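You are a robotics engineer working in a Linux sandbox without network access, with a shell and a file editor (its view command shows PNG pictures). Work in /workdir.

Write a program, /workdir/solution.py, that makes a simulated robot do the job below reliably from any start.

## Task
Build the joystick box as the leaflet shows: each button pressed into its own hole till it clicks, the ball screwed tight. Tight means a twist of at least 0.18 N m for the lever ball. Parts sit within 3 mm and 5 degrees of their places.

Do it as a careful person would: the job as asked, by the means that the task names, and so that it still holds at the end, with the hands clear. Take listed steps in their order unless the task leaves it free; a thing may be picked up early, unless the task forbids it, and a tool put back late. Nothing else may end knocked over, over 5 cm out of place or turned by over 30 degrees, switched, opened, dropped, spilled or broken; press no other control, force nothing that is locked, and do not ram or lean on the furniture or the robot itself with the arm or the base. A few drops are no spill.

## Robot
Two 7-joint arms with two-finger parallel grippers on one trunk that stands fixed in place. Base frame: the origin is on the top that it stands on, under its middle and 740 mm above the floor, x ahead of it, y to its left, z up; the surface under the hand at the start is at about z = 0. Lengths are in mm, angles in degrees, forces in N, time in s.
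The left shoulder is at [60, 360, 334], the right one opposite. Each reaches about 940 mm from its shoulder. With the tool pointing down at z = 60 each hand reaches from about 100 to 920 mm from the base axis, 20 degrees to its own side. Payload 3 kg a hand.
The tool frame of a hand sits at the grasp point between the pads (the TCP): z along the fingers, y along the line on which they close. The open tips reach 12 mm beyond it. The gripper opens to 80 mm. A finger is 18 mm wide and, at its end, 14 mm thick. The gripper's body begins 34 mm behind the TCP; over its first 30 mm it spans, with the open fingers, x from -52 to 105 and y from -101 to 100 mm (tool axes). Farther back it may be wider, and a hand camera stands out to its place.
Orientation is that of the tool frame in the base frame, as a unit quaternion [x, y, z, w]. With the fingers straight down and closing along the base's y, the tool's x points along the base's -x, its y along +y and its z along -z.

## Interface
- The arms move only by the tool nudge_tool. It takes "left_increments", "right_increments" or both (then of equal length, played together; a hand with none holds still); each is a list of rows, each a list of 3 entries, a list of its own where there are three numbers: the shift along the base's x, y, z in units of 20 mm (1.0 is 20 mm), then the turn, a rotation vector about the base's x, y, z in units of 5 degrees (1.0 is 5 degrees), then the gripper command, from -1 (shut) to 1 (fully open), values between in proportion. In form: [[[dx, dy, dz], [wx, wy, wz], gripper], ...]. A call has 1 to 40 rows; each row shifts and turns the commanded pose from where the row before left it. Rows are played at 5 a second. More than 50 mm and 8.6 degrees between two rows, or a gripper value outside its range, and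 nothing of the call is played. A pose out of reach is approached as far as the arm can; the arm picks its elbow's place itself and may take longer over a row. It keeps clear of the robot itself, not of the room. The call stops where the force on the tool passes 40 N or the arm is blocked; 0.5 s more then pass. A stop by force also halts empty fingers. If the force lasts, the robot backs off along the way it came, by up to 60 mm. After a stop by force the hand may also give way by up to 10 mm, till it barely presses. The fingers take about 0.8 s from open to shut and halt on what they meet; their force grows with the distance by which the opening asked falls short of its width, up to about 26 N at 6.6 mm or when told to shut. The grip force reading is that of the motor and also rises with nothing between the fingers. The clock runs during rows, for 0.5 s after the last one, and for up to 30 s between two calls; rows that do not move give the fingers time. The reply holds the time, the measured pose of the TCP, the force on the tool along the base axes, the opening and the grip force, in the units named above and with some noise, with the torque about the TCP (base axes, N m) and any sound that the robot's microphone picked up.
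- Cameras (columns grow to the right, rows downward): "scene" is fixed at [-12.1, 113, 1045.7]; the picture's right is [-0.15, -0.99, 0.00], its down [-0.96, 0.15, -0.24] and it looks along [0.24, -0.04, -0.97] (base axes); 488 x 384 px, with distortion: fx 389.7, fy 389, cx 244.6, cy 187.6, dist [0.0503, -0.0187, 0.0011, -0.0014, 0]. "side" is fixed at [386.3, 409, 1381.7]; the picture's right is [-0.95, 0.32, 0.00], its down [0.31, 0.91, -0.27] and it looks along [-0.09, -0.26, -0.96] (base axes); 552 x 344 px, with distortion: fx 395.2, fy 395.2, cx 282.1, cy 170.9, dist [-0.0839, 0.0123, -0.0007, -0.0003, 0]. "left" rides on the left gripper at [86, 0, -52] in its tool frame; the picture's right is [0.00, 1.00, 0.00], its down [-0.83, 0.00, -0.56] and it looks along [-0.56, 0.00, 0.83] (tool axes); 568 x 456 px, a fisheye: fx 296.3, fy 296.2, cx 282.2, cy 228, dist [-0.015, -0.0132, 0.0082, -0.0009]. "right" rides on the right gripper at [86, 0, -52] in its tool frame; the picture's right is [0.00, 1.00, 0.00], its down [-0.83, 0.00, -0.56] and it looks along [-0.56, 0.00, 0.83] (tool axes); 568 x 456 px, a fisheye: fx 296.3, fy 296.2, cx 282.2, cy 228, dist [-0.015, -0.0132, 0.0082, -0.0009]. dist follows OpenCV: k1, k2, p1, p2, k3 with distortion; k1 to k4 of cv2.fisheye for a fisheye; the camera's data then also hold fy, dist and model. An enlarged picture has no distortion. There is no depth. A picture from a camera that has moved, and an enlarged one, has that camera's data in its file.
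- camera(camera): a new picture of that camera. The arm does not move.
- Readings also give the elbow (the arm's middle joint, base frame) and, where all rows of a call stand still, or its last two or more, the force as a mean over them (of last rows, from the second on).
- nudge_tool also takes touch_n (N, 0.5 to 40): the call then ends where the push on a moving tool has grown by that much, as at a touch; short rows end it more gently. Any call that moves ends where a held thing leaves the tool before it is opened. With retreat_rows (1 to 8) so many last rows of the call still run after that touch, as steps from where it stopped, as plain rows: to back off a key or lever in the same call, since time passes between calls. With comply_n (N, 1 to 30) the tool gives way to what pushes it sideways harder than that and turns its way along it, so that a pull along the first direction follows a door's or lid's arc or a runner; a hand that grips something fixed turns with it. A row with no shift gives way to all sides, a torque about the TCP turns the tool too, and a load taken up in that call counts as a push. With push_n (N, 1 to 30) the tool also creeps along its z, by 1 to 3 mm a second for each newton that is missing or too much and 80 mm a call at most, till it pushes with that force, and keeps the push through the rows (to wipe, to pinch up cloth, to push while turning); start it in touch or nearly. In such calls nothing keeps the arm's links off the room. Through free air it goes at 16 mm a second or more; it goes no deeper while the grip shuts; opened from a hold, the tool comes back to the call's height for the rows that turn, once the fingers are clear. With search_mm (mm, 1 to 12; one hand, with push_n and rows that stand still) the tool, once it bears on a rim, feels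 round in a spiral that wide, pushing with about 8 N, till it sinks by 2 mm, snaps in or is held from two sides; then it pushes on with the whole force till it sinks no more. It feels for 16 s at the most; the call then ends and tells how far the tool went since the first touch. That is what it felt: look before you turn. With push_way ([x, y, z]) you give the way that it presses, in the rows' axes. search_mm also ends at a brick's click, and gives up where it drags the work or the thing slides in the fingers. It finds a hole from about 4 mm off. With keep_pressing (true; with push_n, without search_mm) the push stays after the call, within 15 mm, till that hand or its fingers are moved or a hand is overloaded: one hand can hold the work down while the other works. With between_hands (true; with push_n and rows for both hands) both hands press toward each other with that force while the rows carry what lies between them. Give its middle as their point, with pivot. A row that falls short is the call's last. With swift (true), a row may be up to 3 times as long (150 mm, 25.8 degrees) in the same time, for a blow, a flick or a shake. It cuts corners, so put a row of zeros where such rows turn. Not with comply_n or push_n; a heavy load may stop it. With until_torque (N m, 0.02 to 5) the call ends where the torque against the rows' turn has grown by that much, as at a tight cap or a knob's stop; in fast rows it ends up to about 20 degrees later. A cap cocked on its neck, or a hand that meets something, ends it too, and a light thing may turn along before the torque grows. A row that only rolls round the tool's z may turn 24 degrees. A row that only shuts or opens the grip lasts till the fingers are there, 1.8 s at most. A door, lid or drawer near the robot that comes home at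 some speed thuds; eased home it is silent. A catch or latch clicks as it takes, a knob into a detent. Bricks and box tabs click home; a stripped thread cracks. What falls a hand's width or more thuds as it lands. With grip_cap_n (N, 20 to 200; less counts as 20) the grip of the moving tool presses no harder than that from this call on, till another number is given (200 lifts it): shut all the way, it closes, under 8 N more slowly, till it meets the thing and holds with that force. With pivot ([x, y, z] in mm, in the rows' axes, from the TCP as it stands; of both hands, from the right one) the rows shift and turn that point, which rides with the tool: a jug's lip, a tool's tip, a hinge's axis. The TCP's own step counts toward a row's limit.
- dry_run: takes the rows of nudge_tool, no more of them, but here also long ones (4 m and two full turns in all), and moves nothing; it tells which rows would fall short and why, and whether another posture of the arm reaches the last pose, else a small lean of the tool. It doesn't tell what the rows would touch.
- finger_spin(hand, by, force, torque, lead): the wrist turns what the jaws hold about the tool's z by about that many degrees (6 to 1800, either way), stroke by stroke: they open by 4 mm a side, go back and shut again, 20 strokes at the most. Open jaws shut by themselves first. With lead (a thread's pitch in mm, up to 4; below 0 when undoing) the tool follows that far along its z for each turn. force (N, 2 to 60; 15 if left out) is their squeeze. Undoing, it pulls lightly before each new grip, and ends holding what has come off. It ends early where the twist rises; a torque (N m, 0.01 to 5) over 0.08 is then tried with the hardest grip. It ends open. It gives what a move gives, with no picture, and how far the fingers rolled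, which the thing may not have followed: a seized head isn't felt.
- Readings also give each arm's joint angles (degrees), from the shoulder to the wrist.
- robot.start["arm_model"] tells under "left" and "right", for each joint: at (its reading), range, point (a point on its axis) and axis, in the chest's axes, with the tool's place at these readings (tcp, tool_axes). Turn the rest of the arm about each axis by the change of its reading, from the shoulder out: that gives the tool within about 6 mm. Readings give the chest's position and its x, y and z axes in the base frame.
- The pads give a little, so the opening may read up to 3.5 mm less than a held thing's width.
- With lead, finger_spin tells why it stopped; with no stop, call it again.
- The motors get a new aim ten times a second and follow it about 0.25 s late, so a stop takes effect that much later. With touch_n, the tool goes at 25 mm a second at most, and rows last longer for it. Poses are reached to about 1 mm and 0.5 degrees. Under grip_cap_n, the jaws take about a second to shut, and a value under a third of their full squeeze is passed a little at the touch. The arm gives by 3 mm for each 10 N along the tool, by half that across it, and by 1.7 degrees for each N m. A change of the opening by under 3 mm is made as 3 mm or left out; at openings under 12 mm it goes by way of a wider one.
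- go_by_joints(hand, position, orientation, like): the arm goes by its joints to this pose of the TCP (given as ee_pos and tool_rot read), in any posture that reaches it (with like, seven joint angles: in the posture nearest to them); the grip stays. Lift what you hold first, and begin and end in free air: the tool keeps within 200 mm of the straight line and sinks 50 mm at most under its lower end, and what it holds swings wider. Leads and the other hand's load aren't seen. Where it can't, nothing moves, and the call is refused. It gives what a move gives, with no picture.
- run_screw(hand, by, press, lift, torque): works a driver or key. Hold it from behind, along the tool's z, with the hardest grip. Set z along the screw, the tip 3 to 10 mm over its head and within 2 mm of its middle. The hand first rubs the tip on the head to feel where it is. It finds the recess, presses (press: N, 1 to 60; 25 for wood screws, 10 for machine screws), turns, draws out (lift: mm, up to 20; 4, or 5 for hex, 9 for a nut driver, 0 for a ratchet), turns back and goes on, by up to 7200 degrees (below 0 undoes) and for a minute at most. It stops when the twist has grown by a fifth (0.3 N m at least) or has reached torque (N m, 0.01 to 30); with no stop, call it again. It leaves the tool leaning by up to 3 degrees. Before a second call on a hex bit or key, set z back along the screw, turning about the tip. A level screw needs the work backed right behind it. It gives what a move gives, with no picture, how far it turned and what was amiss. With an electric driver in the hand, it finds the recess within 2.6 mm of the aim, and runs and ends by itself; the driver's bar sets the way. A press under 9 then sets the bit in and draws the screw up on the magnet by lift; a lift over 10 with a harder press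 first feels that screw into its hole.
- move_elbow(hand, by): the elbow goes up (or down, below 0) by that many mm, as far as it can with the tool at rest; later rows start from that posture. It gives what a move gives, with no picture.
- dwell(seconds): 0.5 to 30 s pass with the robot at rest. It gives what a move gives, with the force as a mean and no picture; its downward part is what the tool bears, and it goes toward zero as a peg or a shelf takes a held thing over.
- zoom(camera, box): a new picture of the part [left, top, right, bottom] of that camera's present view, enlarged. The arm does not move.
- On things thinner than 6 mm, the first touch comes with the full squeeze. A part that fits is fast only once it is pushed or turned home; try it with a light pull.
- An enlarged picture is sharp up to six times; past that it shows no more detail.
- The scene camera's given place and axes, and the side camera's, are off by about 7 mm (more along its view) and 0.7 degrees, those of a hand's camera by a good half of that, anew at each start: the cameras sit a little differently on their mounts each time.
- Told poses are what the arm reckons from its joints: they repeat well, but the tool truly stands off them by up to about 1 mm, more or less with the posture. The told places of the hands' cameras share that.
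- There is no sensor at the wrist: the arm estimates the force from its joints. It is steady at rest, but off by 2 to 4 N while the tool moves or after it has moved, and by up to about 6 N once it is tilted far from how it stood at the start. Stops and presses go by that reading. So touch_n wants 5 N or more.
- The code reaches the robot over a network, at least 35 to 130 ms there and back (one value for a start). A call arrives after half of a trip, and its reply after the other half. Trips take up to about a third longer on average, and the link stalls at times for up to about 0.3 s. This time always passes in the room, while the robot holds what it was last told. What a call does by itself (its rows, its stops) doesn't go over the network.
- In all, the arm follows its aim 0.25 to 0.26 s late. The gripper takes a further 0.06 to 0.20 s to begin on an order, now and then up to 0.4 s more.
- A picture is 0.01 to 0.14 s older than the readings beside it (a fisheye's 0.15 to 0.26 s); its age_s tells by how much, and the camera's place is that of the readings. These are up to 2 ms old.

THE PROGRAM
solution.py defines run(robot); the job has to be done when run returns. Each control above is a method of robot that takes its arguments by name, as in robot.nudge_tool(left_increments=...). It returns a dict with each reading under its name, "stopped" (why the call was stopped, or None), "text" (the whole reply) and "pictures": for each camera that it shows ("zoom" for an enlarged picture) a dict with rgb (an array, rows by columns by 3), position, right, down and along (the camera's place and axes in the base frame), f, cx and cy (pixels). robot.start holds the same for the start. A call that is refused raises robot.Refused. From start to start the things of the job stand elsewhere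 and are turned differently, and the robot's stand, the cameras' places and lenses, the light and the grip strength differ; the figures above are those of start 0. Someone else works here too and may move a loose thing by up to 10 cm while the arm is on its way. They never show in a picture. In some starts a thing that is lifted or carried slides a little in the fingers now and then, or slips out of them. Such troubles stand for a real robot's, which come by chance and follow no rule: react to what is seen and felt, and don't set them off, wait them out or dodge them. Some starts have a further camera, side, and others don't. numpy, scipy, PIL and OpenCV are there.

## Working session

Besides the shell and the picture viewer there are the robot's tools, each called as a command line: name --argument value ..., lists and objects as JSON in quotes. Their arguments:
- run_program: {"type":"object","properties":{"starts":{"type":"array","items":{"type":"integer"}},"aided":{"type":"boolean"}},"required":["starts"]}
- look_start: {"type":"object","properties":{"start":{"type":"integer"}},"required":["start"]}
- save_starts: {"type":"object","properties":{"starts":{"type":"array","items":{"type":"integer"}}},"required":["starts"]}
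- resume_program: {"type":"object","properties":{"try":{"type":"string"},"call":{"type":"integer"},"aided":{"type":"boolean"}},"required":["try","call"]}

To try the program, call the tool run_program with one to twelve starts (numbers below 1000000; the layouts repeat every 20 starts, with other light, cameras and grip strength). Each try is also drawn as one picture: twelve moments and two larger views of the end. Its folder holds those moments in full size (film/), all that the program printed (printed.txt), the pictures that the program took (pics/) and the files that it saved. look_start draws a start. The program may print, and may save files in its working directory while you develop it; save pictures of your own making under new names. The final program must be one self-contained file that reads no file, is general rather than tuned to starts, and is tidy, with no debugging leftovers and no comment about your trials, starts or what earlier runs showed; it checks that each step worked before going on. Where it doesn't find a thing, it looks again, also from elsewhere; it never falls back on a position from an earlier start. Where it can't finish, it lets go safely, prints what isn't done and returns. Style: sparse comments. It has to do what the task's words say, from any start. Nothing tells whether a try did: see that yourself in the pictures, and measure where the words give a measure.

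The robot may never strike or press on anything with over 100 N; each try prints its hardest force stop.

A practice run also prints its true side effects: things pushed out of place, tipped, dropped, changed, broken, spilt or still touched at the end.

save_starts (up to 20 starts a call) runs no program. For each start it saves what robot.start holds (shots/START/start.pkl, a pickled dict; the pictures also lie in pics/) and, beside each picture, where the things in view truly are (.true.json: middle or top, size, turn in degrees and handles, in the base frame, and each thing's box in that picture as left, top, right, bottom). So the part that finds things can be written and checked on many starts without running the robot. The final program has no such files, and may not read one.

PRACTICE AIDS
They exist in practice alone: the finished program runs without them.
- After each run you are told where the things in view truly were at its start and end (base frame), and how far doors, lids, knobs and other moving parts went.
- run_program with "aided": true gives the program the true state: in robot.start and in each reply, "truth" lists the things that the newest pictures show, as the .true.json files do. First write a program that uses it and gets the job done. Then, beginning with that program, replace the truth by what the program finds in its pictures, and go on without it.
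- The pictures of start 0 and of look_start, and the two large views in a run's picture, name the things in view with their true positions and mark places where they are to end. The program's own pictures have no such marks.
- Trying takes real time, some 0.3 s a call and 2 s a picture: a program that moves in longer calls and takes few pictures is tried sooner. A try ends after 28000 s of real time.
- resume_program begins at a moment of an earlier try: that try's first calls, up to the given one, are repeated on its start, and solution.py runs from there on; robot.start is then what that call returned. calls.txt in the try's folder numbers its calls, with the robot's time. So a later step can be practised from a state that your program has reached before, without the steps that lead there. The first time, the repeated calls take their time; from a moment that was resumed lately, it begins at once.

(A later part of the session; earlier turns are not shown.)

```bash
cd /workdir && ls && wc -l src/*.py && ls runs | tail -20
```

```text
my
pics
runs
shots
solution.py
src
start0
   94 src/a_head.py
  145 src/b_shapes.py
  189 src/c_view.py
  322 src/d_scene.py
  224 src/e_arm.py
  296 src/f_plan.py
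  458 src/g_job.py
 1728 total
025_start219
026_start222
026_start223
027_start301
027_start304
027_start306
027_start308
027_start310
027_start311
027_start313
027_start314
027_start316
027_start318
028_start306
029_start402
029_start403
029_start406
029_start408
029_start415
029_start419
```

```bash
cd /workdir && cat src/a_head.py src/b_shapes.py src/c_view.py
```

```text
"""Assembles the joystick box: eight buttons, then sleeve, dust washer and lever ball."""
from contextlib import suppress
from dataclasses import dataclass
from functools import lru_cache
from itertools import islice, product

import cv2
import numpy as np
from scipy.ndimage import gaussian_filter1d
from scipy.spatial.transform import Rotation

UP = np.array([0.0, 0.0, 1.0])
TOOL_DOWN = np.diag([-1.0, 1.0, -1.0])
CAMERA_PLACE = np.array([86.0, 0.0, -52.0])
CAMERA_AXES = np.array([[0, 1, 0], [-0.8267, 0, -0.5626], [-0.5626, 0, 0.8267]]).T

# The kit, in mm. Places on the case are from the middle of its top.
BOARD_TOP, CASE_TOP = 9.0, 59.0
BOARD_HALF, CASE_HALF = np.array([150.0, 400.0]), np.array([85.0, 140.0])
SHAFT, SHAFT_HEIGHT = np.array([-12.0, 88.0, 0.0]), 41.0
HOLES = {"teal": (58, 44), "purple": (58, 4),
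         "red": (4, -4), "yellow": (16, -46), "green": (12, -88),
         "blue": (-40, -4), "white": (-28, -46), "orange": (-32, -88)}
SMALL_BUTTONS = ("teal", "purple")
STEPS = [*HOLES, "sleeve", "washer", "ball"]


class Trouble(Exception):
    """A step did not go as planned."""


class Blocked(Trouble):
    """An arm cannot get where it should."""


def unit(v):
    return v / (np.linalg.norm(v, axis=-1, keepdims=True) + 1e-12)


def turn(vector):
    return Rotation.from_rotvec(vector, degrees=True).as_matrix()


def turn_between(first, second):
    return Rotation.from_matrix(second @ first.T).as_rotvec(degrees=True)


def angle(a, b):
    return np.degrees(np.arccos(np.clip(unit(a) @ unit(b), -1, 1)))


def swing(a, b):
    """Rotation vector of the shortest turn from direction a to direction b."""
    return unit(np.cross(a, b)) * angle(a, b)


def wrap(degrees):
    return (degrees + 180) % 360 - 180


def heading(v):
    return np.degrees(np.arctan2(v[1], v[0]))


def tool_axes(yaw, pitch=0.0):
    return turn(UP * yaw) @ turn([0, pitch, 0]) @ TOOL_DOWN


@dataclass
class Pose:
    p: np.ndarray
    R: np.ndarray

    def __matmul__(self, other):
        return Pose(self.out(other.p), self.R @ other.R)

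    def inverse(self):
        return Pose(-self.p @ self.R, self.R.T)

    def out(self, points):
        return np.asarray(points) @ self.R.T + self.p

    def into(self, points):
        return (np.asarray(points) - self.p) @ self.R

    def shifted(self, shift):
        return Pose(self.p + shift, self.R)

    def nudged(self, change):
        return Pose(self.p + change[:3], turn(change[3:]) @ self.R)

    @property
    def axis(self):
        return self.R[:, 2]


def pose_along(place, axis):
    return Pose(place, turn(swing(UP, axis + [1e-6, 0, 0])))


def circle(centre, radius, count):
    """Points and tangents of a circle about the z axis."""
    a = np.linspace(0, 2 * np.pi, count, endpoint=False)
    radial = np.c_[np.cos(a), np.sin(a), 0 * a]
    return np.hstack([centre + radius * radial, np.cross(UP, radial)])


def segment(start, end, spacing):
    start, end = np.asarray(start, float), np.asarray(end, float)
    count = max(1, round(np.linalg.norm(end - start) / spacing))
    points = start + (np.arange(count)[:, None] + 0.5) / count * (end - start)
    return np.hstack([points, np.tile(unit(end - start), (count, 1))])


def rectangle(half, spacing, middle=(0, 0)):
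    corners = np.array([[1, 1, 0], [-1, 1, 0], [-1, -1, 0], [1, -1, 0]]) * [*half, 0] + [*middle, 0]
    return np.vstack([segment(corners[i - 1], corners[i], spacing) for i in range(4)])


def box_gap(points, low, high):
    beyond = np.maximum(np.subtract(low, points), points - high)
    return np.linalg.norm(np.maximum(beyond, 0), axis=-1) + np.minimum(beyond.max(-1), 0)


def cylinder_gap(points, radius, low, high):
    flat = np.stack([np.hypot(points[..., 0], points[..., 1]), points[..., 2]], -1)
    return box_gap(flat, [-radius, low], [radius, high])


def box_hides(frame, low, high, eye, points):
    eye = frame.into(eye)
    ray = frame.into(points) - eye + 1e-9
    a, b = (low - eye) / ray, (high - eye) / ray
    enter, leave = np.minimum(a, b).max(-1), np.maximum(a, b).min(-1)
    return (enter < leave) & (enter < 1) & (leave > 0)


class Turned:
    """A part that is round about its z axis, given as (height, radius) corners from foot to top."""

    def __init__(self, corners, bore=0.0, creases=(0, 1), middle=None):
        self.corners = np.array(corners, float)
        self.half_height = middle or self.corners[-1, 0] / 2
        self.corners[:, 0] -= self.half_height
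        self.radius, self.bore = self.corners[:, 1].max(), bore
        self.half_size = np.array([self.radius, self.radius, self.half_height])
        closed = np.vstack([[-self.half_height, 0], self.corners, [self.half_height, 0]])
        normals = np.diff(closed, axis=0)[:, ::-1] * [-1, 1]
        self.rims = [(circle(UP * z, r, max(24, round(2.5 * r))), None if i in creases else normals[i:i + 2])
                     for i, (z, r) in enumerate(self.corners)]
        self.rims += [(circle(UP * z, bore, 24), None) for z in self.corners[[0, -1], 0] if bore]
        levels = np.r_[self.corners[:, 0], np.linspace(-self.half_height, self.half_height, 7)[1:-1]]
        self.skin = np.vstack([circle(UP * z, np.interp(z, *self.corners.T), 24) for z in levels])[:, :3]

    def contours(self, eye):
        lines = []
        for rim, normals in self.rims:
            if normals is not None:
                sight = eye - rim[:, :3]
                facing = np.c_[sight[:, 2], (sight * np.cross(rim[:, 3:], UP)).sum(1)] @ normals.T
                rim = rim[facing.prod(1) < 0]
            lines.append(rim)
        for (z0, r0), (z1, r1) in zip(self.corners, self.corners[1:]):
            if r0 == r1 < np.hypot(*eye[:2]):
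                aside = np.degrees(np.arccos(r0 / np.hypot(*eye[:2])))
                for bearing in heading(eye) + np.array([aside, -aside]):
                    point = turn(UP * bearing)[:, 0] * r0
                    lines.append(segment(point + UP * z0, point + UP * z1, 2))
        return lines

    def outline(self, eye):
        """The edges seen from eye, as points and tangents."""
        edges = np.vstack(self.contours(eye))
        points = edges[:, None, :3]
        probes = points + unit(eye - points) * np.geomspace(0.5, 45, 22)[:, None]
        r = np.hypot(probes[..., 0], probes[..., 1])
        solid = (r < np.interp(probes[..., 2], *self.corners.T, left=0, right=0) - 0.12) & (r > self.bore + 0.12)
        return edges[~solid.any(1)]


class Ball(Turned):
    """A sphere with a flat foot and a threaded hole in it."""

    def __init__(self, radius, foot):
        z = np.linspace(-foot, radius, 12)
        super().__init__(np.c_[z + foot, np.sqrt(radius ** 2 - z ** 2)], middle=foot)
        self.radius = radius

    def contours(self, eye):
        back = self.radius ** 2 / np.linalg.norm(eye)
        ring = circle(UP * back, np.sqrt(self.radius ** 2 - back ** 2), 90)
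        ring = (ring.reshape(-1, 3) @ turn(swing(UP, eye)).T).reshape(-1, 6)
        return [ring[ring[:, 2] > -self.half_height]]


def button(hole):
    body, flange, cap = hole - 0.3, hole + 1.9, hole - 2.7
    return Turned([(0, body - 1.2), (2, body), (20, body), (20.01, flange), (25.4, flange), (26.1, flange - 0.6),
                   (26.11, cap), (28.2, cap), (29.3, cap - 1.1), (30, 1)], creases=(0, 2, 3, 6))


def hole_radius(name):
    return 12.0 if name in SMALL_BUTTONS else 15.0


SHAPES = {name: button(hole_radius(name)) for name in HOLES}
SHAPES["sleeve"] = Turned([(0, 7), (32, 7)], bore=5)
SHAPES["washer"] = Turned([(0, 18.85), (2, 18.85)], bore=7.65)
SHAPES["ball"] = Ball(17.5, 15.5)

BADGE, BADGE_RADIUS = np.array([31.5, 68.7, 0.0]), 8.6
LEAFLET_SLOPE, LEAFLET_LENGTH, LEAFLET_HALF_WIDTH = turn([0, -60, 0]), 308.0, 210.5
PANEL_MIDDLE, PANEL_HALF = (51.0, -135.2), np.array([34.2, 56.8])


def case_edges(filled=()):
    holes = [circle(np.r_[place, 0], hole_radius(name), 32) for name, place in HOLES.items()
             if name not in filled]
    return np.vstack([rectangle(CASE_HALF, 5), circle(BADGE, BADGE_RADIUS, 32), *holes])


def on_leaflet(edges):
    """From the sheet's plane (x up the slope, y across) to the frame at the leaflet's foot."""
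    return (edges.reshape(-1, 3) @ LEAFLET_SLOPE.T).reshape(edges.shape)


def hand_boxes(opening):
    """The hand in the tool frame: two pads, their stems, the body and the camera."""
    half = opening / 2
    finger = [((-9, half, -9), (9, half + 14, 12)), ((-10, half + 2, -20), (10, half + 26, -4)),
              ((-10, half + 12, -34), (10, half + 40, -14))]
    boxes = [(np.minimum(np.multiply(a, m), np.multiply(b, m)), np.maximum(np.multiply(a, m), np.multiply(b, m)))
             for a, b in finger for m in ((1, 1, 1), (1, -1, 1))]
    body = [((-24, -102, -110), (24, 102, -34)), ((-32, -60, -105), (32, 60, -50)),
            ((-52, -20, -86), (-24, 20, -43))]
    return boxes + [tuple(np.array(box, float)) for box in body]


CAMERA_BOXES = [((68, -16, -72), (105, 16, -34)), ((24, -12, -90), (80, 12, -60))]


def tones(light):
    """Brightness and two colour differences, with colour counting for more than shade."""
    mix = np.float32([[0.33, 0.33, 0.33], [1.2, -1.2, 0], [0, -1.2, 1.2]])
    return (light + 0.001) ** 0.35 @ mix.T


class View:
    """A picture of a hand camera, with the pose of the tool that carried it."""

    def __init__(self, picture, tcp, mount, opening):
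        self.rgb = picture["rgb"]
        self.light = cv2.GaussianBlur((self.rgb / np.float32(255)) ** 2.2, (0, 0), 0.9)
        self.focal = np.array([picture["f"], picture.get("fy", picture["f"])])
        self.centre = np.array([picture["cx"], picture["cy"]])
        self.dist = picture["dist"] if picture.get("model") == "fisheye" else None
        told = np.array([picture["right"], picture["down"], picture["along"]]).T
        self.tool = Pose(tcp, Rotation.from_matrix(told @ CAMERA_AXES.T).as_matrix())
        self.screens = [(self.tool, low - 0.7, high + 0.7) for low, high in hand_boxes(opening)]
        self.set_mount(mount)

    def set_mount(self, mount):
        self.eye = self.tool @ Pose(CAMERA_PLACE, CAMERA_AXES).nudged(mount)

    def project(self, points):
        q = self.eye.into(points)
        if self.dist is None:
            flat = q[..., :2] / np.maximum(q[..., 2:], 1e-3)
        else:
            r = np.linalg.norm(q[..., :2], axis=-1, keepdims=True) + 1e-9
            theta = np.minimum(np.arctan2(r, q[..., 2:]), 1.4)
            bend = 1 + sum(k * theta ** (2 * i + 2) for i, k in enumerate(self.dist))
            flat = q[..., :2] / r * theta * bend
        return flat * self.focal + self.centre

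    def scale(self, point):
        """Pixels to the millimetre at a point."""
        depth = self.eye.into(point)
        return self.focal[0] / max(depth[2] if self.dist is None else np.linalg.norm(depth), 1)

    def sees(self, points, screens=()):
        pixels, size = self.project(points), np.array(self.rgb.shape[1::-1])
        seen = np.all((pixels >= 3) & (pixels <= size - 4), axis=-1)
        if self.dist is not None:
            seen &= np.linalg.norm(pixels - self.centre, axis=-1) < 0.51 * size[0]
        for screen in (*self.screens, *screens):
            seen &= ~box_hides(*screen, self.eye.p, points)
        return seen

    def sample(self, pixels):
        pixels = pixels.astype(np.float32)
        return cv2.remap(self.light, pixels[..., 0], pixels[..., 1], cv2.INTER_LINEAR,
                         borderMode=cv2.BORDER_REPLICATE)

    def colours(self, points):
        return self.sample(self.project(points)) ** (1 / 2.2)

    def edges_near(self, points, tangents, reach):
        """The strongest edge within reach mm across each point: pixel, normal and a weight from 0 to 1."""
        pixels = self.project(points)
        along = unit(self.project(points + 0.05 * tangents) - pixels)
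        normal = np.c_[along[:, 1], -along[:, 0]]
        span = max(1.5, reach * self.scale(points.mean(0)))
        steps = np.arange(-np.ceil(span) - 3, np.ceil(span) + 3.1, 0.5)
        line = pixels[:, None] + normal[:, None] * steps[:, None]
        lines = np.array([self.sample(line + along[:, None] * side) for side in (-3, -1, 1, 3)])
        profile = lines.mean(0)
        slopes = gaussian_filter1d(tones(lines), 1.5, axis=2, order=1)
        slope = np.linalg.norm(slopes.mean(0), axis=-1)
        grain = np.sqrt(slopes.var(0).sum(-1).mean(1, keepdims=True))
        inner = slope[:, 1:-1]
        peaks = (inner >= slope[:, :-2]) & (inner >= slope[:, 2:]) & (np.abs(steps[1:-1]) <= span)
        strength = peaks * inner ** 4 / (inner ** 4 + (1.8 * grain) ** 4 + 0.002 ** 4)
        best = (strength * inner ** 0.5 * np.exp(-(steps[1:-1] / span) ** 2)).argmax(1)
        # Blur mixes light, so an edge is placed in linear light.
        rise = (gaussian_filter1d(profile, 1.0, axis=1, order=1) ** 2).sum(-1) ** 2 + 1e-30
        offset = steps[best + 1]
        for _ in range(2):
            pull = rise * np.exp(-((steps - offset[:, None]) / 1.5) ** 2)
            offset = np.clip(pull @ steps / pull.sum(1), steps[best + 1] - 1.5, steps[best + 1] + 1.5)
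        return pixels + normal * offset[:, None], normal, strength[np.arange(len(best)), best]


class Match:
    """Edges of a model, paired with those found in a view."""

    def __init__(self, view, pose, edges, reach, screens=()):
        seen = view.sees(pose.out(edges[:, :3]), screens)
        self.view, self.points, self.share = view, edges[seen, :3], seen.mean()
        self.found, self.normal, self.weight = np.zeros((0, 2)), np.zeros((0, 2)), np.zeros(0)
        self.scale = view.scale(pose.p)
        if seen.any():
            self.found, self.normal, self.weight = view.edges_near(
                pose.out(self.points), edges[seen, 3:] @ pose.R.T, reach)

    def misses(self, pose):
        """How far each edge lies off, in mm."""
        return ((self.view.project(pose.out(self.points)) - self.found) * self.normal).sum(1) / self.scale

    def support(self, pose, within):
        return (self.weight * np.exp(-(self.misses(pose) / within) ** 2)).sum() / (len(self.weight) + 8)


def robust_step(misses, weight, doubts, x, reach):
    """Moves x so that the misses shrink, outliers aside, and the doubts (in sigmas) stay small."""
    def both(x):
        return np.concatenate([misses(x), doubts(x)])

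    value = both(x)
    slopes = np.array([both(x + 0.02 * e) - value for e in np.eye(len(x))]).T / 0.02
    step, count = np.zeros(len(x)), len(weight)
    for _ in range(6):
        left = (value + slopes @ step)[:count]
        trust = weight / (1 + (3 * left / reach) ** 2) ** 2 / (0.3 + reach / 2) ** 2
        weighted = slopes.T * np.r_[trust, np.ones(len(value) - count)]
        step = np.linalg.solve(weighted @ slopes + 1e-4 * np.eye(len(x)), -weighted @ value)
    return x + step


def level_pose(x):
    return Pose(np.array(x[:3], float), turn(UP * x[3]))


def fit_level(views, edges, pose, reaches, screens=(), leeway=0.3):
    """Fits a flat model that lies level, about at the given height. Gives its pose and the support for it."""
    x = np.r_[pose.p, heading(pose.R[:, 0])]
    for reach in reaches:
        matches = [Match(view, level_pose(x), edges, reach, screens) for view in views]
        x = robust_step(lambda x: np.concatenate([m.misses(level_pose(x)) for m in matches]),
                        np.concatenate([m.weight for m in matches]),
                        lambda x: [(x[2] - pose.p[2]) / leeway], x, reach)
    return level_pose(x), max(m.support(level_pose(x), reaches[-1]) for m in matches)


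def ground_grid(height, step):
    x, y = np.meshgrid(np.arange(0, 700, step), np.arange(-700, 800, step), indexing="ij")
    return np.stack([x, y, np.full(x.shape, height)], -1).astype(float)


def find_case(view, filled=(), leeway=0.3):
    """Matches a sketch of the case's top at every heading and fits the best guesses."""
    step, half = 4, 44
    grid = ground_grid(CASE_TOP, step)
    seen = view.sees(grid)
    colour = view.colours(grid)
    colour /= np.median(colour[seen], axis=0)
    darkness = 1 - np.minimum(colour.mean(-1), 1)
    violet = np.clip((colour[..., 2] - colour[..., 1]) / (colour.mean(-1) + 0.1), -0.5, 0.3)
    image = np.dstack([darkness, 2 * violet]) * seen[..., None]
    image = cv2.copyMakeBorder(image.astype(np.float32), *[half] * 4, cv2.BORDER_CONSTANT)
    span = np.arange(-half, half + 1) * step
    flat = np.dstack(np.meshgrid(span, span, indexing="ij"))
    guesses = []
    for yaw in range(-90, 90, 4):
        outside = box_gap(flat @ turn(UP * yaw)[:2, :2], -CASE_HALF, CASE_HALF)
        sketch = 1.0 * ((outside > -40) & (outside < 0)) - 1.3 * ((outside >= 0) & (outside < 22))
        score = cv2.matchTemplate(image, np.dstack([sketch] * 2).astype(np.float32), cv2.TM_CCORR)
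        guesses.append((score.max(), yaw, grid[np.unravel_index(score.argmax(), score.shape)]))
    guesses.sort(key=lambda guess: -guess[0])
    fits = [fit_level([view], case_edges(filled), Pose(place, turn(UP * (yaw + flip))),
                      (14, 10, 6, 4, 2.5, 2), leeway=leeway)
            for _, yaw, place in guesses[:3] for flip in (0, 180)]
    return max(fits, key=lambda fit: fit[1])


def fit_mount(views):
    """Finds how a camera sits on its hand, from views of the case from several sides."""
    for view in views:
        view.set_mount(np.zeros(6))
    seen = [find_case(view, leeway=10)[0] for view in views]
    system = np.vstack([*(np.hstack([np.eye(3), -view.tool.R]) for view in views), np.eye(6)[2]])
    start = np.linalg.lstsq(system, np.r_[np.concatenate([case.p for case in seen]), CASE_TOP])[0]
    x = np.r_[start[:3], heading(seen[0].R[:, 0]), start[3:], np.zeros(3)]

    def mounted(x):
        for view in views:
            view.set_mount(x[4:])
        return level_pose(x)

    def misses(x):
        pose = mounted(x)
        return np.concatenate([m.misses(pose) for m in matches])

    for reach in (8, 5, 3, 2, 1.2, 1.0):
        matches = [Match(view, mounted(x), case_edges(), reach) for view in views]
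        x = robust_step(misses, np.concatenate([m.weight for m in matches]),
                        lambda x: np.r_[(x[2] - CASE_TOP) / 0.3, x[4:7] / 10, x[7:]], x, reach)
    return x[4:], mounted(x), [m.support(level_pose(x), 1.0) for m in matches]
```

```bash
cd /workdir && cat src/d_scene.py
```

```text
ORIGIN = Pose(np.zeros(3), np.eye(3))
SHOULDERS = {"left": np.array([60.0, 360.0, 334.0]), "right": np.array([60.0, -360.0, 334.0])}
MAST_BOXES = [((-200, -26, 95), (88, 26, 130)), ((-200, -30, 95), (20, 30, 2000))]
WASHER_REST = 21.0
# The room, from the middle of the board.
SIDE_WALLS, FAR_WALL, DOOR_KNOB = 636.0, 362.0, ((318, -425, 155), (400, -357, 390))
HUES = {"red": (-15, 10), "ball": (-15, 10), "orange": (10, 25), "wood": (25, 38), "yellow": (38, 65),
        "green": (95, 155), "teal": (155, 203), "blue": (205, 240), "purple": (242, 300)}
LOOKALIKES = {"red": "ball", "ball": "red", "white": "washer", "washer": "white"}


class Scene:
    """What is known of the workplace."""

    def __init__(self):
        self.case = self.board = self.leaflet = self.rest = None
        self.loose = {}
        self.fitted = []

    def seat(self, name):
        """Where a part's middle belongs."""
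        if name in HOLES:
            return self.case.out([*HOLES[name], -5.0])
        above = 32.0 if name == "ball" else 0.0
        return self.case.out(SHAFT + UP * (above + SHAPES[name].half_height))

    def floor_gap(self, points):
        """How far each point is from the table, the board, the washer's rest and the top of the case."""
        gaps = [points[..., 2], box_gap(self.board.into(points), [*-BOARD_HALF, -30], [*BOARD_HALF, 0]),
                box_gap(self.case.into(points), [*-CASE_HALF, -60], [*CASE_HALF, 0])]
        if self.rest is not None:
            frame, half = self.rest
            gaps.append(box_gap(frame.into(points), [*-half, 0], [*half, 14]))
        return np.min(gaps, axis=0)

    def leaflet_gap(self, points):
        return box_gap(self.leaflet.into(points) @ LEAFLET_SLOPE, [0, -LEAFLET_HALF_WIDTH, -300],
                       [LEAFLET_LENGTH, LEAFLET_HALF_WIDTH, 0])

    def ground_gap(self, points):
        """How far each point is from all that a part can rest on."""
        gap = np.minimum(self.floor_gap(points), self.leaflet_gap(points))
        if points[..., 2].max() > CASE_TOP - 5:
            for name in HOLES:
                hole = self.case.into(points) - [*HOLES[name], 0]
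                if name in self.fitted:
                    gap = np.minimum(gap, cylinder_gap(hole, hole_radius(name) + 2, -5, 6))
                    gap = np.minimum(gap, cylinder_gap(hole, hole_radius(name) - 3, -5, 9.5))
                else:
                    gap = np.maximum(gap, hole_radius(name) - np.hypot(hole[..., 0], hole[..., 1]))
        return gap

    def is_over_case(self, points):
        return np.all(np.abs(self.case.into(points)[..., :2]) < CASE_HALF, axis=-1)

    def floor(self, points):
        is_over_board = np.all(np.abs(self.board.into(points)[..., :2]) < BOARD_HALF, axis=-1)
        return np.where(self.is_over_case(points), self.case.p[2], self.board.p[2] * is_over_board)

    def is_flat(self, near, radius):
        rings = np.vstack([circle(near, r, 16) for r in (radius, radius / 2)])[:, :3]
        rings[:, 2] = self.floor(near) + 5
        return np.abs(self.ground_gap(rings) - 5).max() < 0.1

    def is_over_rest(self, point):
        return self.rest is not None and np.all(np.abs(self.rest[0].into(point)[:2]) < self.rest[1] + [25, 0])

    def gap(self, points, without=None):
        """How far each point is from all that stands on the table, and from the walls."""
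        on_case, on_board = self.case.into(points), self.board.into(points)
        lever = (18, 0, 66) if "ball" in self.fitted else (7, 0, SHAFT_HEIGHT)
        gaps = [self.leaflet_gap(points),
                SIDE_WALLS - np.abs(on_board[..., 1]), FAR_WALL - on_board[..., 0], box_gap(on_board, *DOOR_KNOB),
                box_gap(on_case, [*-CASE_HALF, -60], [*CASE_HALF, -2]),
                cylinder_gap(on_case - SHAFT, *lever),
                cylinder_gap(points, 50, 0, 95),
                *(box_gap(points, *box) for box in MAST_BOXES),
                *(cylinder_gap(points - shoulder, 87, -400, 60) for shoulder in SHOULDERS.values())]
        if self.rest is not None and without != "washer":
            frame, half = self.rest
            gaps.append(box_gap(frame.into(points), [-half[0], -8, 0], [half[0], 8, 25]))
        placed = {name: Pose(self.seat(name), np.eye(3)) for name in self.fitted if name in HOLES}
        for name, pose in {**self.loose, **placed}.items():
            if name != without:
                shape = SHAPES[name]
                gaps.append(cylinder_gap(pose.into(points), shape.radius, -shape.half_height, shape.half_height))
        return np.min(gaps, axis=0)

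    def can_rest(self, name, pose):
        shape = SHAPES[name]
        if name == "ball":
            return abs(self.ground_gap(pose.p) - shape.radius) < 5
        if abs(pose.axis[2]) > 0.999:
            foot = self.ground_gap(pose.out(shape.skin * [0.8, 0.8, 1])).min()
            below = self.ground_gap(pose.p - UP * (shape.half_height - 4))
            return foot > -2 and (below < 6 or name == "washer")
        return abs(pose.axis[2]) < 0.3 or (pose.axis[2] < 0.99 and not self.is_flat(pose.p, shape.radius + 4))

    def screens(self):
        return [(self.case, np.r_[-CASE_HALF, -50], np.r_[CASE_HALF, -0.1])]

    def resting(self, name, near, sight, axis):
        """The pose of a part with this axis that rests on the ground, on the line of sight through near."""
        pose = pose_along(near, axis)
        for _ in range(6):
            pose = pose.shifted(-sight / sight[2] * self.ground_gap(pose.out(SHAPES[name].skin)).min())
        return pose


def find_board(views, scene):
    start = Pose(np.r_[scene.case.p[:2], BOARD_TOP], scene.case.R)
    return fit_level(views, rectangle(BOARD_HALF, 12), start, (40, 20, 10, 5, 3, 2), scene.screens())


def find_leaflet(views, case):
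    """Finds the leaflet by the dark panel in its lower right corner."""
    inner, outer = (on_leaflet(rectangle(PANEL_HALF + rim, 12, PANEL_MIDDLE))[:, :3] for rim in (-4, 4))
    x, y = np.meshgrid(np.arange(100, 330, 4), np.arange(-300, 300, 4), indexing="ij")
    feet = np.c_[x.ravel(), y.ravel(), np.zeros(x.size)] + [*case.p[:2], 0]
    score = 0
    for view in views:
        dark, light = (view.colours(feet[:, None] + ring).mean(-1) for ring in (inner, outer))
        contrast = 1 - np.percentile(dark, 75, axis=1) / (np.percentile(light, 25, axis=1) + 0.01)
        score = score + np.maximum(contrast, 0) * view.sees(feet + inner.mean(0))
    sheet = rectangle((150.5, LEAFLET_HALF_WIDTH), 10, (156.5, 0))
    edges = on_leaflet(np.vstack([rectangle(PANEL_HALF, 3, PANEL_MIDDLE), sheet]))
    return fit_level(views, edges, Pose(feet[score.argmax()], np.eye(3)), (8, 6, 4, 3, 2))


def hue_and_saturation(colours):
    hsv = cv2.cvtColor(np.ascontiguousarray(colours, np.float32), cv2.COLOR_RGB2HSV)
    return (hsv[..., 0] + 40) % 360 - 40, hsv[..., 1], hsv[..., 2]


def has_colour(name, colours):
    """Which of these white-balanced colours suit a part."""
    hue, saturation, value = hue_and_saturation(colours)
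    if name in HUES:
        return (hue > HUES[name][0]) & (hue < HUES[name][1]) & (saturation > 0.28)
    return value < 0.55 if name == "sleeve" else (saturation < 0.3) & (value > 0.45)


def disc(radius):
    return cv2.getStructuringElement(cv2.MORPH_ELLIPSE, (2 * radius + 1,) * 2)


class GroundMap:
    """A wide view laid out on the table, to spot the loose parts in."""
    STEP = 2

    def __init__(self, view, scene):
        self.grid = grid = ground_grid(20, self.STEP)
        self.on_case = scene.is_over_case(grid)
        grid[self.on_case, 2] = CASE_TOP + 12
        sheet = Pose(scene.leaflet.p, scene.leaflet.R @ LEAFLET_SLOPE)
        screens = [(scene.case, np.r_[-CASE_HALF - 5, -52], np.r_[CASE_HALF + 5, 3]),
                   (scene.case, SHAFT - [7, 7, 0], SHAFT + [7, 7, SHAFT_HEIGHT]),
                   (sheet, np.array([8, -216, -300]), np.array([320, 216, 2])),
                   (ORIGIN, np.array([-60, -58, 0]), np.array([58, 58, 80])),
                   (ORIGIN, np.array([-60, -36, 60]), np.array([92, 36, 175]))]
        for shoulder in SHOULDERS.values():
            base = Pose(shoulder * [1, 1, 0], np.eye(3))
            screens += [(base, np.array([-160, -104, 0]), np.array([45, 104, 30])),
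                        (base, np.array([-160, -72, 0]), np.array([78, 72, 400]))]
        on_board = scene.board.into(grid)[..., :2]
        seen = view.sees(grid, screens) & np.all(np.abs(on_board) < [FAR_WALL - 5, SIDE_WALLS - 10], axis=-1)
        for name in set(scene.fitted) & set(HOLES):
            seen &= np.linalg.norm((grid - scene.seat(name))[..., :2], axis=-1) > SHAPES[name].radius
        self.open, self.on_case = seen & ~self.on_case, seen & self.on_case
        colours = view.colours(grid)
        self.white = np.median(colours[self.open], axis=0) if self.open.any() else np.ones(3)
        self.colours = colours / self.white
        self.steepness = unit(view.eye.p - grid)[..., 2]

    def likelihood(self, name, on_case=False):
        area = self.on_case if on_case else self.open
        _, saturation, value = hue_and_saturation(self.colours)
        if name == "sleeve":
            around = cv2.morphologyEx(value, cv2.MORPH_CLOSE, disc(9))
            return np.clip(2 - (2 if on_case else 2.5) * value / (around + 0.01), 0, 1) * (saturation < 0.45) * area
        if name in HUES or on_case:
            return (has_colour(name, self.colours) & (value > 0.5 * on_case) & area).astype(np.float32)
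        other = cv2.dilate(((saturation > 0.55) | (value < 0.3) | ~self.open).astype(np.uint8), disc(3))
        slope = np.dstack(np.gradient(cv2.GaussianBlur(np.log(value + 0.05), (0, 0), 0.8)))
        slope *= ((other == 0) & (saturation < 0.3))[..., None] / np.hypot(0.03, np.linalg.norm(slope, axis=-1))[..., None]
        xx, xy, yy = (cv2.GaussianBlur(slope[..., i] * slope[..., j], (0, 0), 5) for i, j in ((0, 0), (0, 1), (1, 1)))
        return 2.5 * (xx + yy - np.hypot(xx - yy, 2 * xy))

    def spots(self, name, steepness, on_case):
        """The likeliest places of a part among those seen at least that steeply."""
        radius = round(SHAPES[name].radius / self.STEP)
        kernel = disc(radius).astype(np.float32)
        score = cv2.filter2D(self.likelihood(name, on_case).astype(np.float32), -1, kernel / kernel.sum())
        score = cv2.GaussianBlur(score, (0, 0), radius / 3) * self.steepness ** 2
        spots = []
        while len(spots) < 4 and score.max() > (0.25 if name in ("white", "washer") else 0.12):
            row, column = np.unravel_index(score.argmax(), score.shape)
            spots.append((self.steepness[row, column], self.grid[row, column]))
            cv2.circle(score, (int(column), int(row)), 15, 0, -1)
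        return [spot for seen, spot in spots if seen >= steepness]

    def find_rest(self):
        """The wooden rest of the washer, as a frame and half sizes."""
        wood = cv2.morphologyEx(self.likelihood("wood").astype(np.uint8), cv2.MORPH_CLOSE, disc(8))
        for contour in cv2.findContours(wood, cv2.RETR_EXTERNAL, cv2.CHAIN_APPROX_SIMPLE)[0]:
            flat = self.grid[contour[:, 0, 1], contour[:, 0, 0], :2].astype(np.float32)
            middle, size, yaw = cv2.minAreaRect(flat)
            if 30 < min(size) < 55 and 55 < max(size) < 130:
                return Pose(np.r_[middle, 0], turn(UP * (yaw + 90 * (size[0] < size[1])))), np.sort(size)[::-1] / 2 + 2
        return None


def fit_part(view, name, start, reaches, doubts, screens=()):
    """Fits a part's outline to a view. Gives its pose and the support for it."""
    x = np.zeros(6)
    for reach in reaches:
        pose = start.nudged(x)
        match = Match(view, pose, SHAPES[name].outline(pose.into(view.eye.p)), reach, screens)
        x = robust_step(lambda x: match.misses(start.nudged(x)), match.weight,
                        lambda x: np.r_[doubts(start.nudged(x)), x[3:] @ start.axis, x[:3] / 30], x, reach)
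    pose = start.nudged(x)
    return pose, match.support(pose, max(0.4, 1.6 / match.scale)) * min(1, match.share / 0.5)


def rough_scores(view, name, poses, reach, screens=()):
    """Slides the outline of each pose over the picture. Gives the best score and place of each."""
    if not poses:
        return []
    scale = view.scale(poses[0].p)
    image = cv2.GaussianBlur(tones(view.light), (0, 0), max(0.5, 0.35 * scale))
    slopes = np.stack(np.gradient(image, axis=(1, 0)), -1) * scale
    span = np.arange(-reach, reach + 0.1, 1.0)
    moves = np.stack(np.meshgrid(span, span), -1).reshape(-1, 2) @ view.eye.R[:, :2].T
    sight = poses[0].p - view.eye.p
    moves -= moves[:, 2:] * sight / sight[2]
    results = []
    for pose in poses:
        edges = SHAPES[name].outline(pose.into(view.eye.p))
        edges = edges[view.sees(pose.out(edges[:, :3]), screens)]
        points = pose.out(edges[:, :3])
        pixels = view.project(points)
        along = unit(view.project(points + 0.05 * edges[:, 3:] @ pose.R.T) - pixels)
        at = pixels + (view.project(pose.p + moves) - view.project(pose.p))[:, None]
        at = np.clip(np.round(at).astype(int), 0, np.array(image.shape[1::-1]) - 1)
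        slope = slopes[at[..., 1], at[..., 0]]
        across = ((slope[..., 0] * along[:, 1:] - slope[..., 1] * along[:, :1]) ** 2).sum(-1)
        score = (across ** 2 / ((slope ** 2).sum((-1, -2)) + 1e-9) / (across + 0.05 ** 2)).sum(1) / (len(edges) + 30)
        results.append((score.max(), pose.shifted(moves[score.argmax()])))
    return sorted(results, key=lambda result: -result[0])


def tilted(tilt, bearing):
    return turn(UP * bearing) @ turn([0, tilt, 0]) @ UP


def colour_share(view, name, pose, white):
    """How much of what should show a part's colour does so."""
    points = pose.out(SHAPES[name].skin * 0.8)
    points = points[view.sees(points)]
    return has_colour(name, view.colours(points[None]) / white).mean() if len(points) else 0.0


def find_ball_axis(view, middle, screens=()):
    """The axis of the ball, if the dark hole in its foot shows."""
    slants = np.array([(bearing, tilt) for tilt in range(0, 70, 3) for bearing in range(0, 360, 3)])
    frames = turn(swing(UP, view.eye.p - middle)) @ Rotation.from_euler("ZY", slants, degrees=True).as_matrix()
    rings = np.vstack([circle(UP * SHAPES["ball"].half_height, radius, 12)[:, :3] for radius in (1.8, 4.8)])
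    points = middle + rings @ frames.transpose(0, 2, 1)
    colours = view.colours(points)
    hole, around = np.split(np.sort(colours[..., 0].reshape(-1, 2, 12)), 2, axis=1)
    is_red = (colours[:, 12:, 0] > 1.2 * colours[:, 12:, 1]).mean(1) > 0.8
    contrast = (1 - hole[:, 0, -3] / (around[:, 0, 1] + 0.02)) * (is_red & view.sees(points, screens).all(1))
    best = contrast > max(0.22, 0.8 * contrast.max())
    return -unit(frames[best, :, 2].mean(0)) if best.any() else None


def resting_poses(scene, name, near, sight):
    """The ways in which a part can rest on the line of sight through near: level ones and tilted ones."""
    shape = SHAPES[name]
    if name == "ball":
        return [scene.resting(name, near, sight, UP)], []
    flat = scene.is_flat(near, shape.radius + 15)
    bases = [scene.floor(near)] if flat or scene.is_over_case(near) else [0, BOARD_TOP]
    if name == "washer" and (scene.rest is None or scene.is_over_rest(near)):
        bases = [WASHER_REST] + bases
    level = [Pose(near + sight / sight[2] * (base + shape.half_height - near[2]), turn([flip, 0, 0]))
             for base in bases for flip in ((0, 180) if name in HOLES else (0,))]
    tilts = {"washer": [], "sleeve": [90]}.get(name, [83])
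    if not flat:
        tilts += {"washer": [12, 24], "sleeve": [72]}.get(name, [22, 65, 105, 158])
        tilts += [10, 45, 135] * bool(scene.is_over_case(near))
    return level, [scene.resting(name, near, sight, tilted(tilt, bearing))
                   for tilt in tilts for bearing in range(0, 360, 12)]


def examine(view, scene, name, near, white, reach=9, like=None):
    """The pose of a loose part that lies about at near, and the support for it."""
    shape = SHAPES[name]
    level, leaning = ([like], []) if like else resting_poses(scene, name, near, unit(near - view.eye.p))
    starts = [pose for _, pose in rough_scores(view, name, level, reach, scene.screens())]
    starts += [pose for _, pose in rough_scores(view, name, leaning, reach, scene.screens())[:4]]
    fits = [(0, starts[0])]
    for start in starts:
        is_level, flat = abs(start.axis[2]) > 0.999, scene.is_flat(start.p, shape.radius + 4)

        def doubts(pose):
            if name == "ball":
                return np.r_[scene.ground_gap(pose.p) - shape.radius + 1, (pose.axis - start.axis) / 0.005]
            if is_level:
                return np.r_[(pose.p[2] - start.p[2]) / 0.3, (pose.axis - start.axis) / 0.005]
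            return np.r_[scene.ground_gap(pose.out(shape.skin)).min() / 0.3,
                         (pose.axis - start.axis) / [0.2, 0.2, 0.01 if flat else 0.1]]

        pose, support = fit_part(view, name, start, (2.5, 2, 1.5, 1, 0.7), doubts, scene.screens())
        support *= min(1, 0.5 + colour_share(view, name, pose, white))
        if scene.can_rest(name, pose):
            fits.append((support + (0.025 + 0.025 * pose.axis[2] if is_level else 0), pose))
    support, pose = max(fits, key=lambda fit: fit[0])
    axis = find_ball_axis(view, pose.p) if name == "ball" else None
    return pose if axis is None else pose_along(pose.p, axis), support
```

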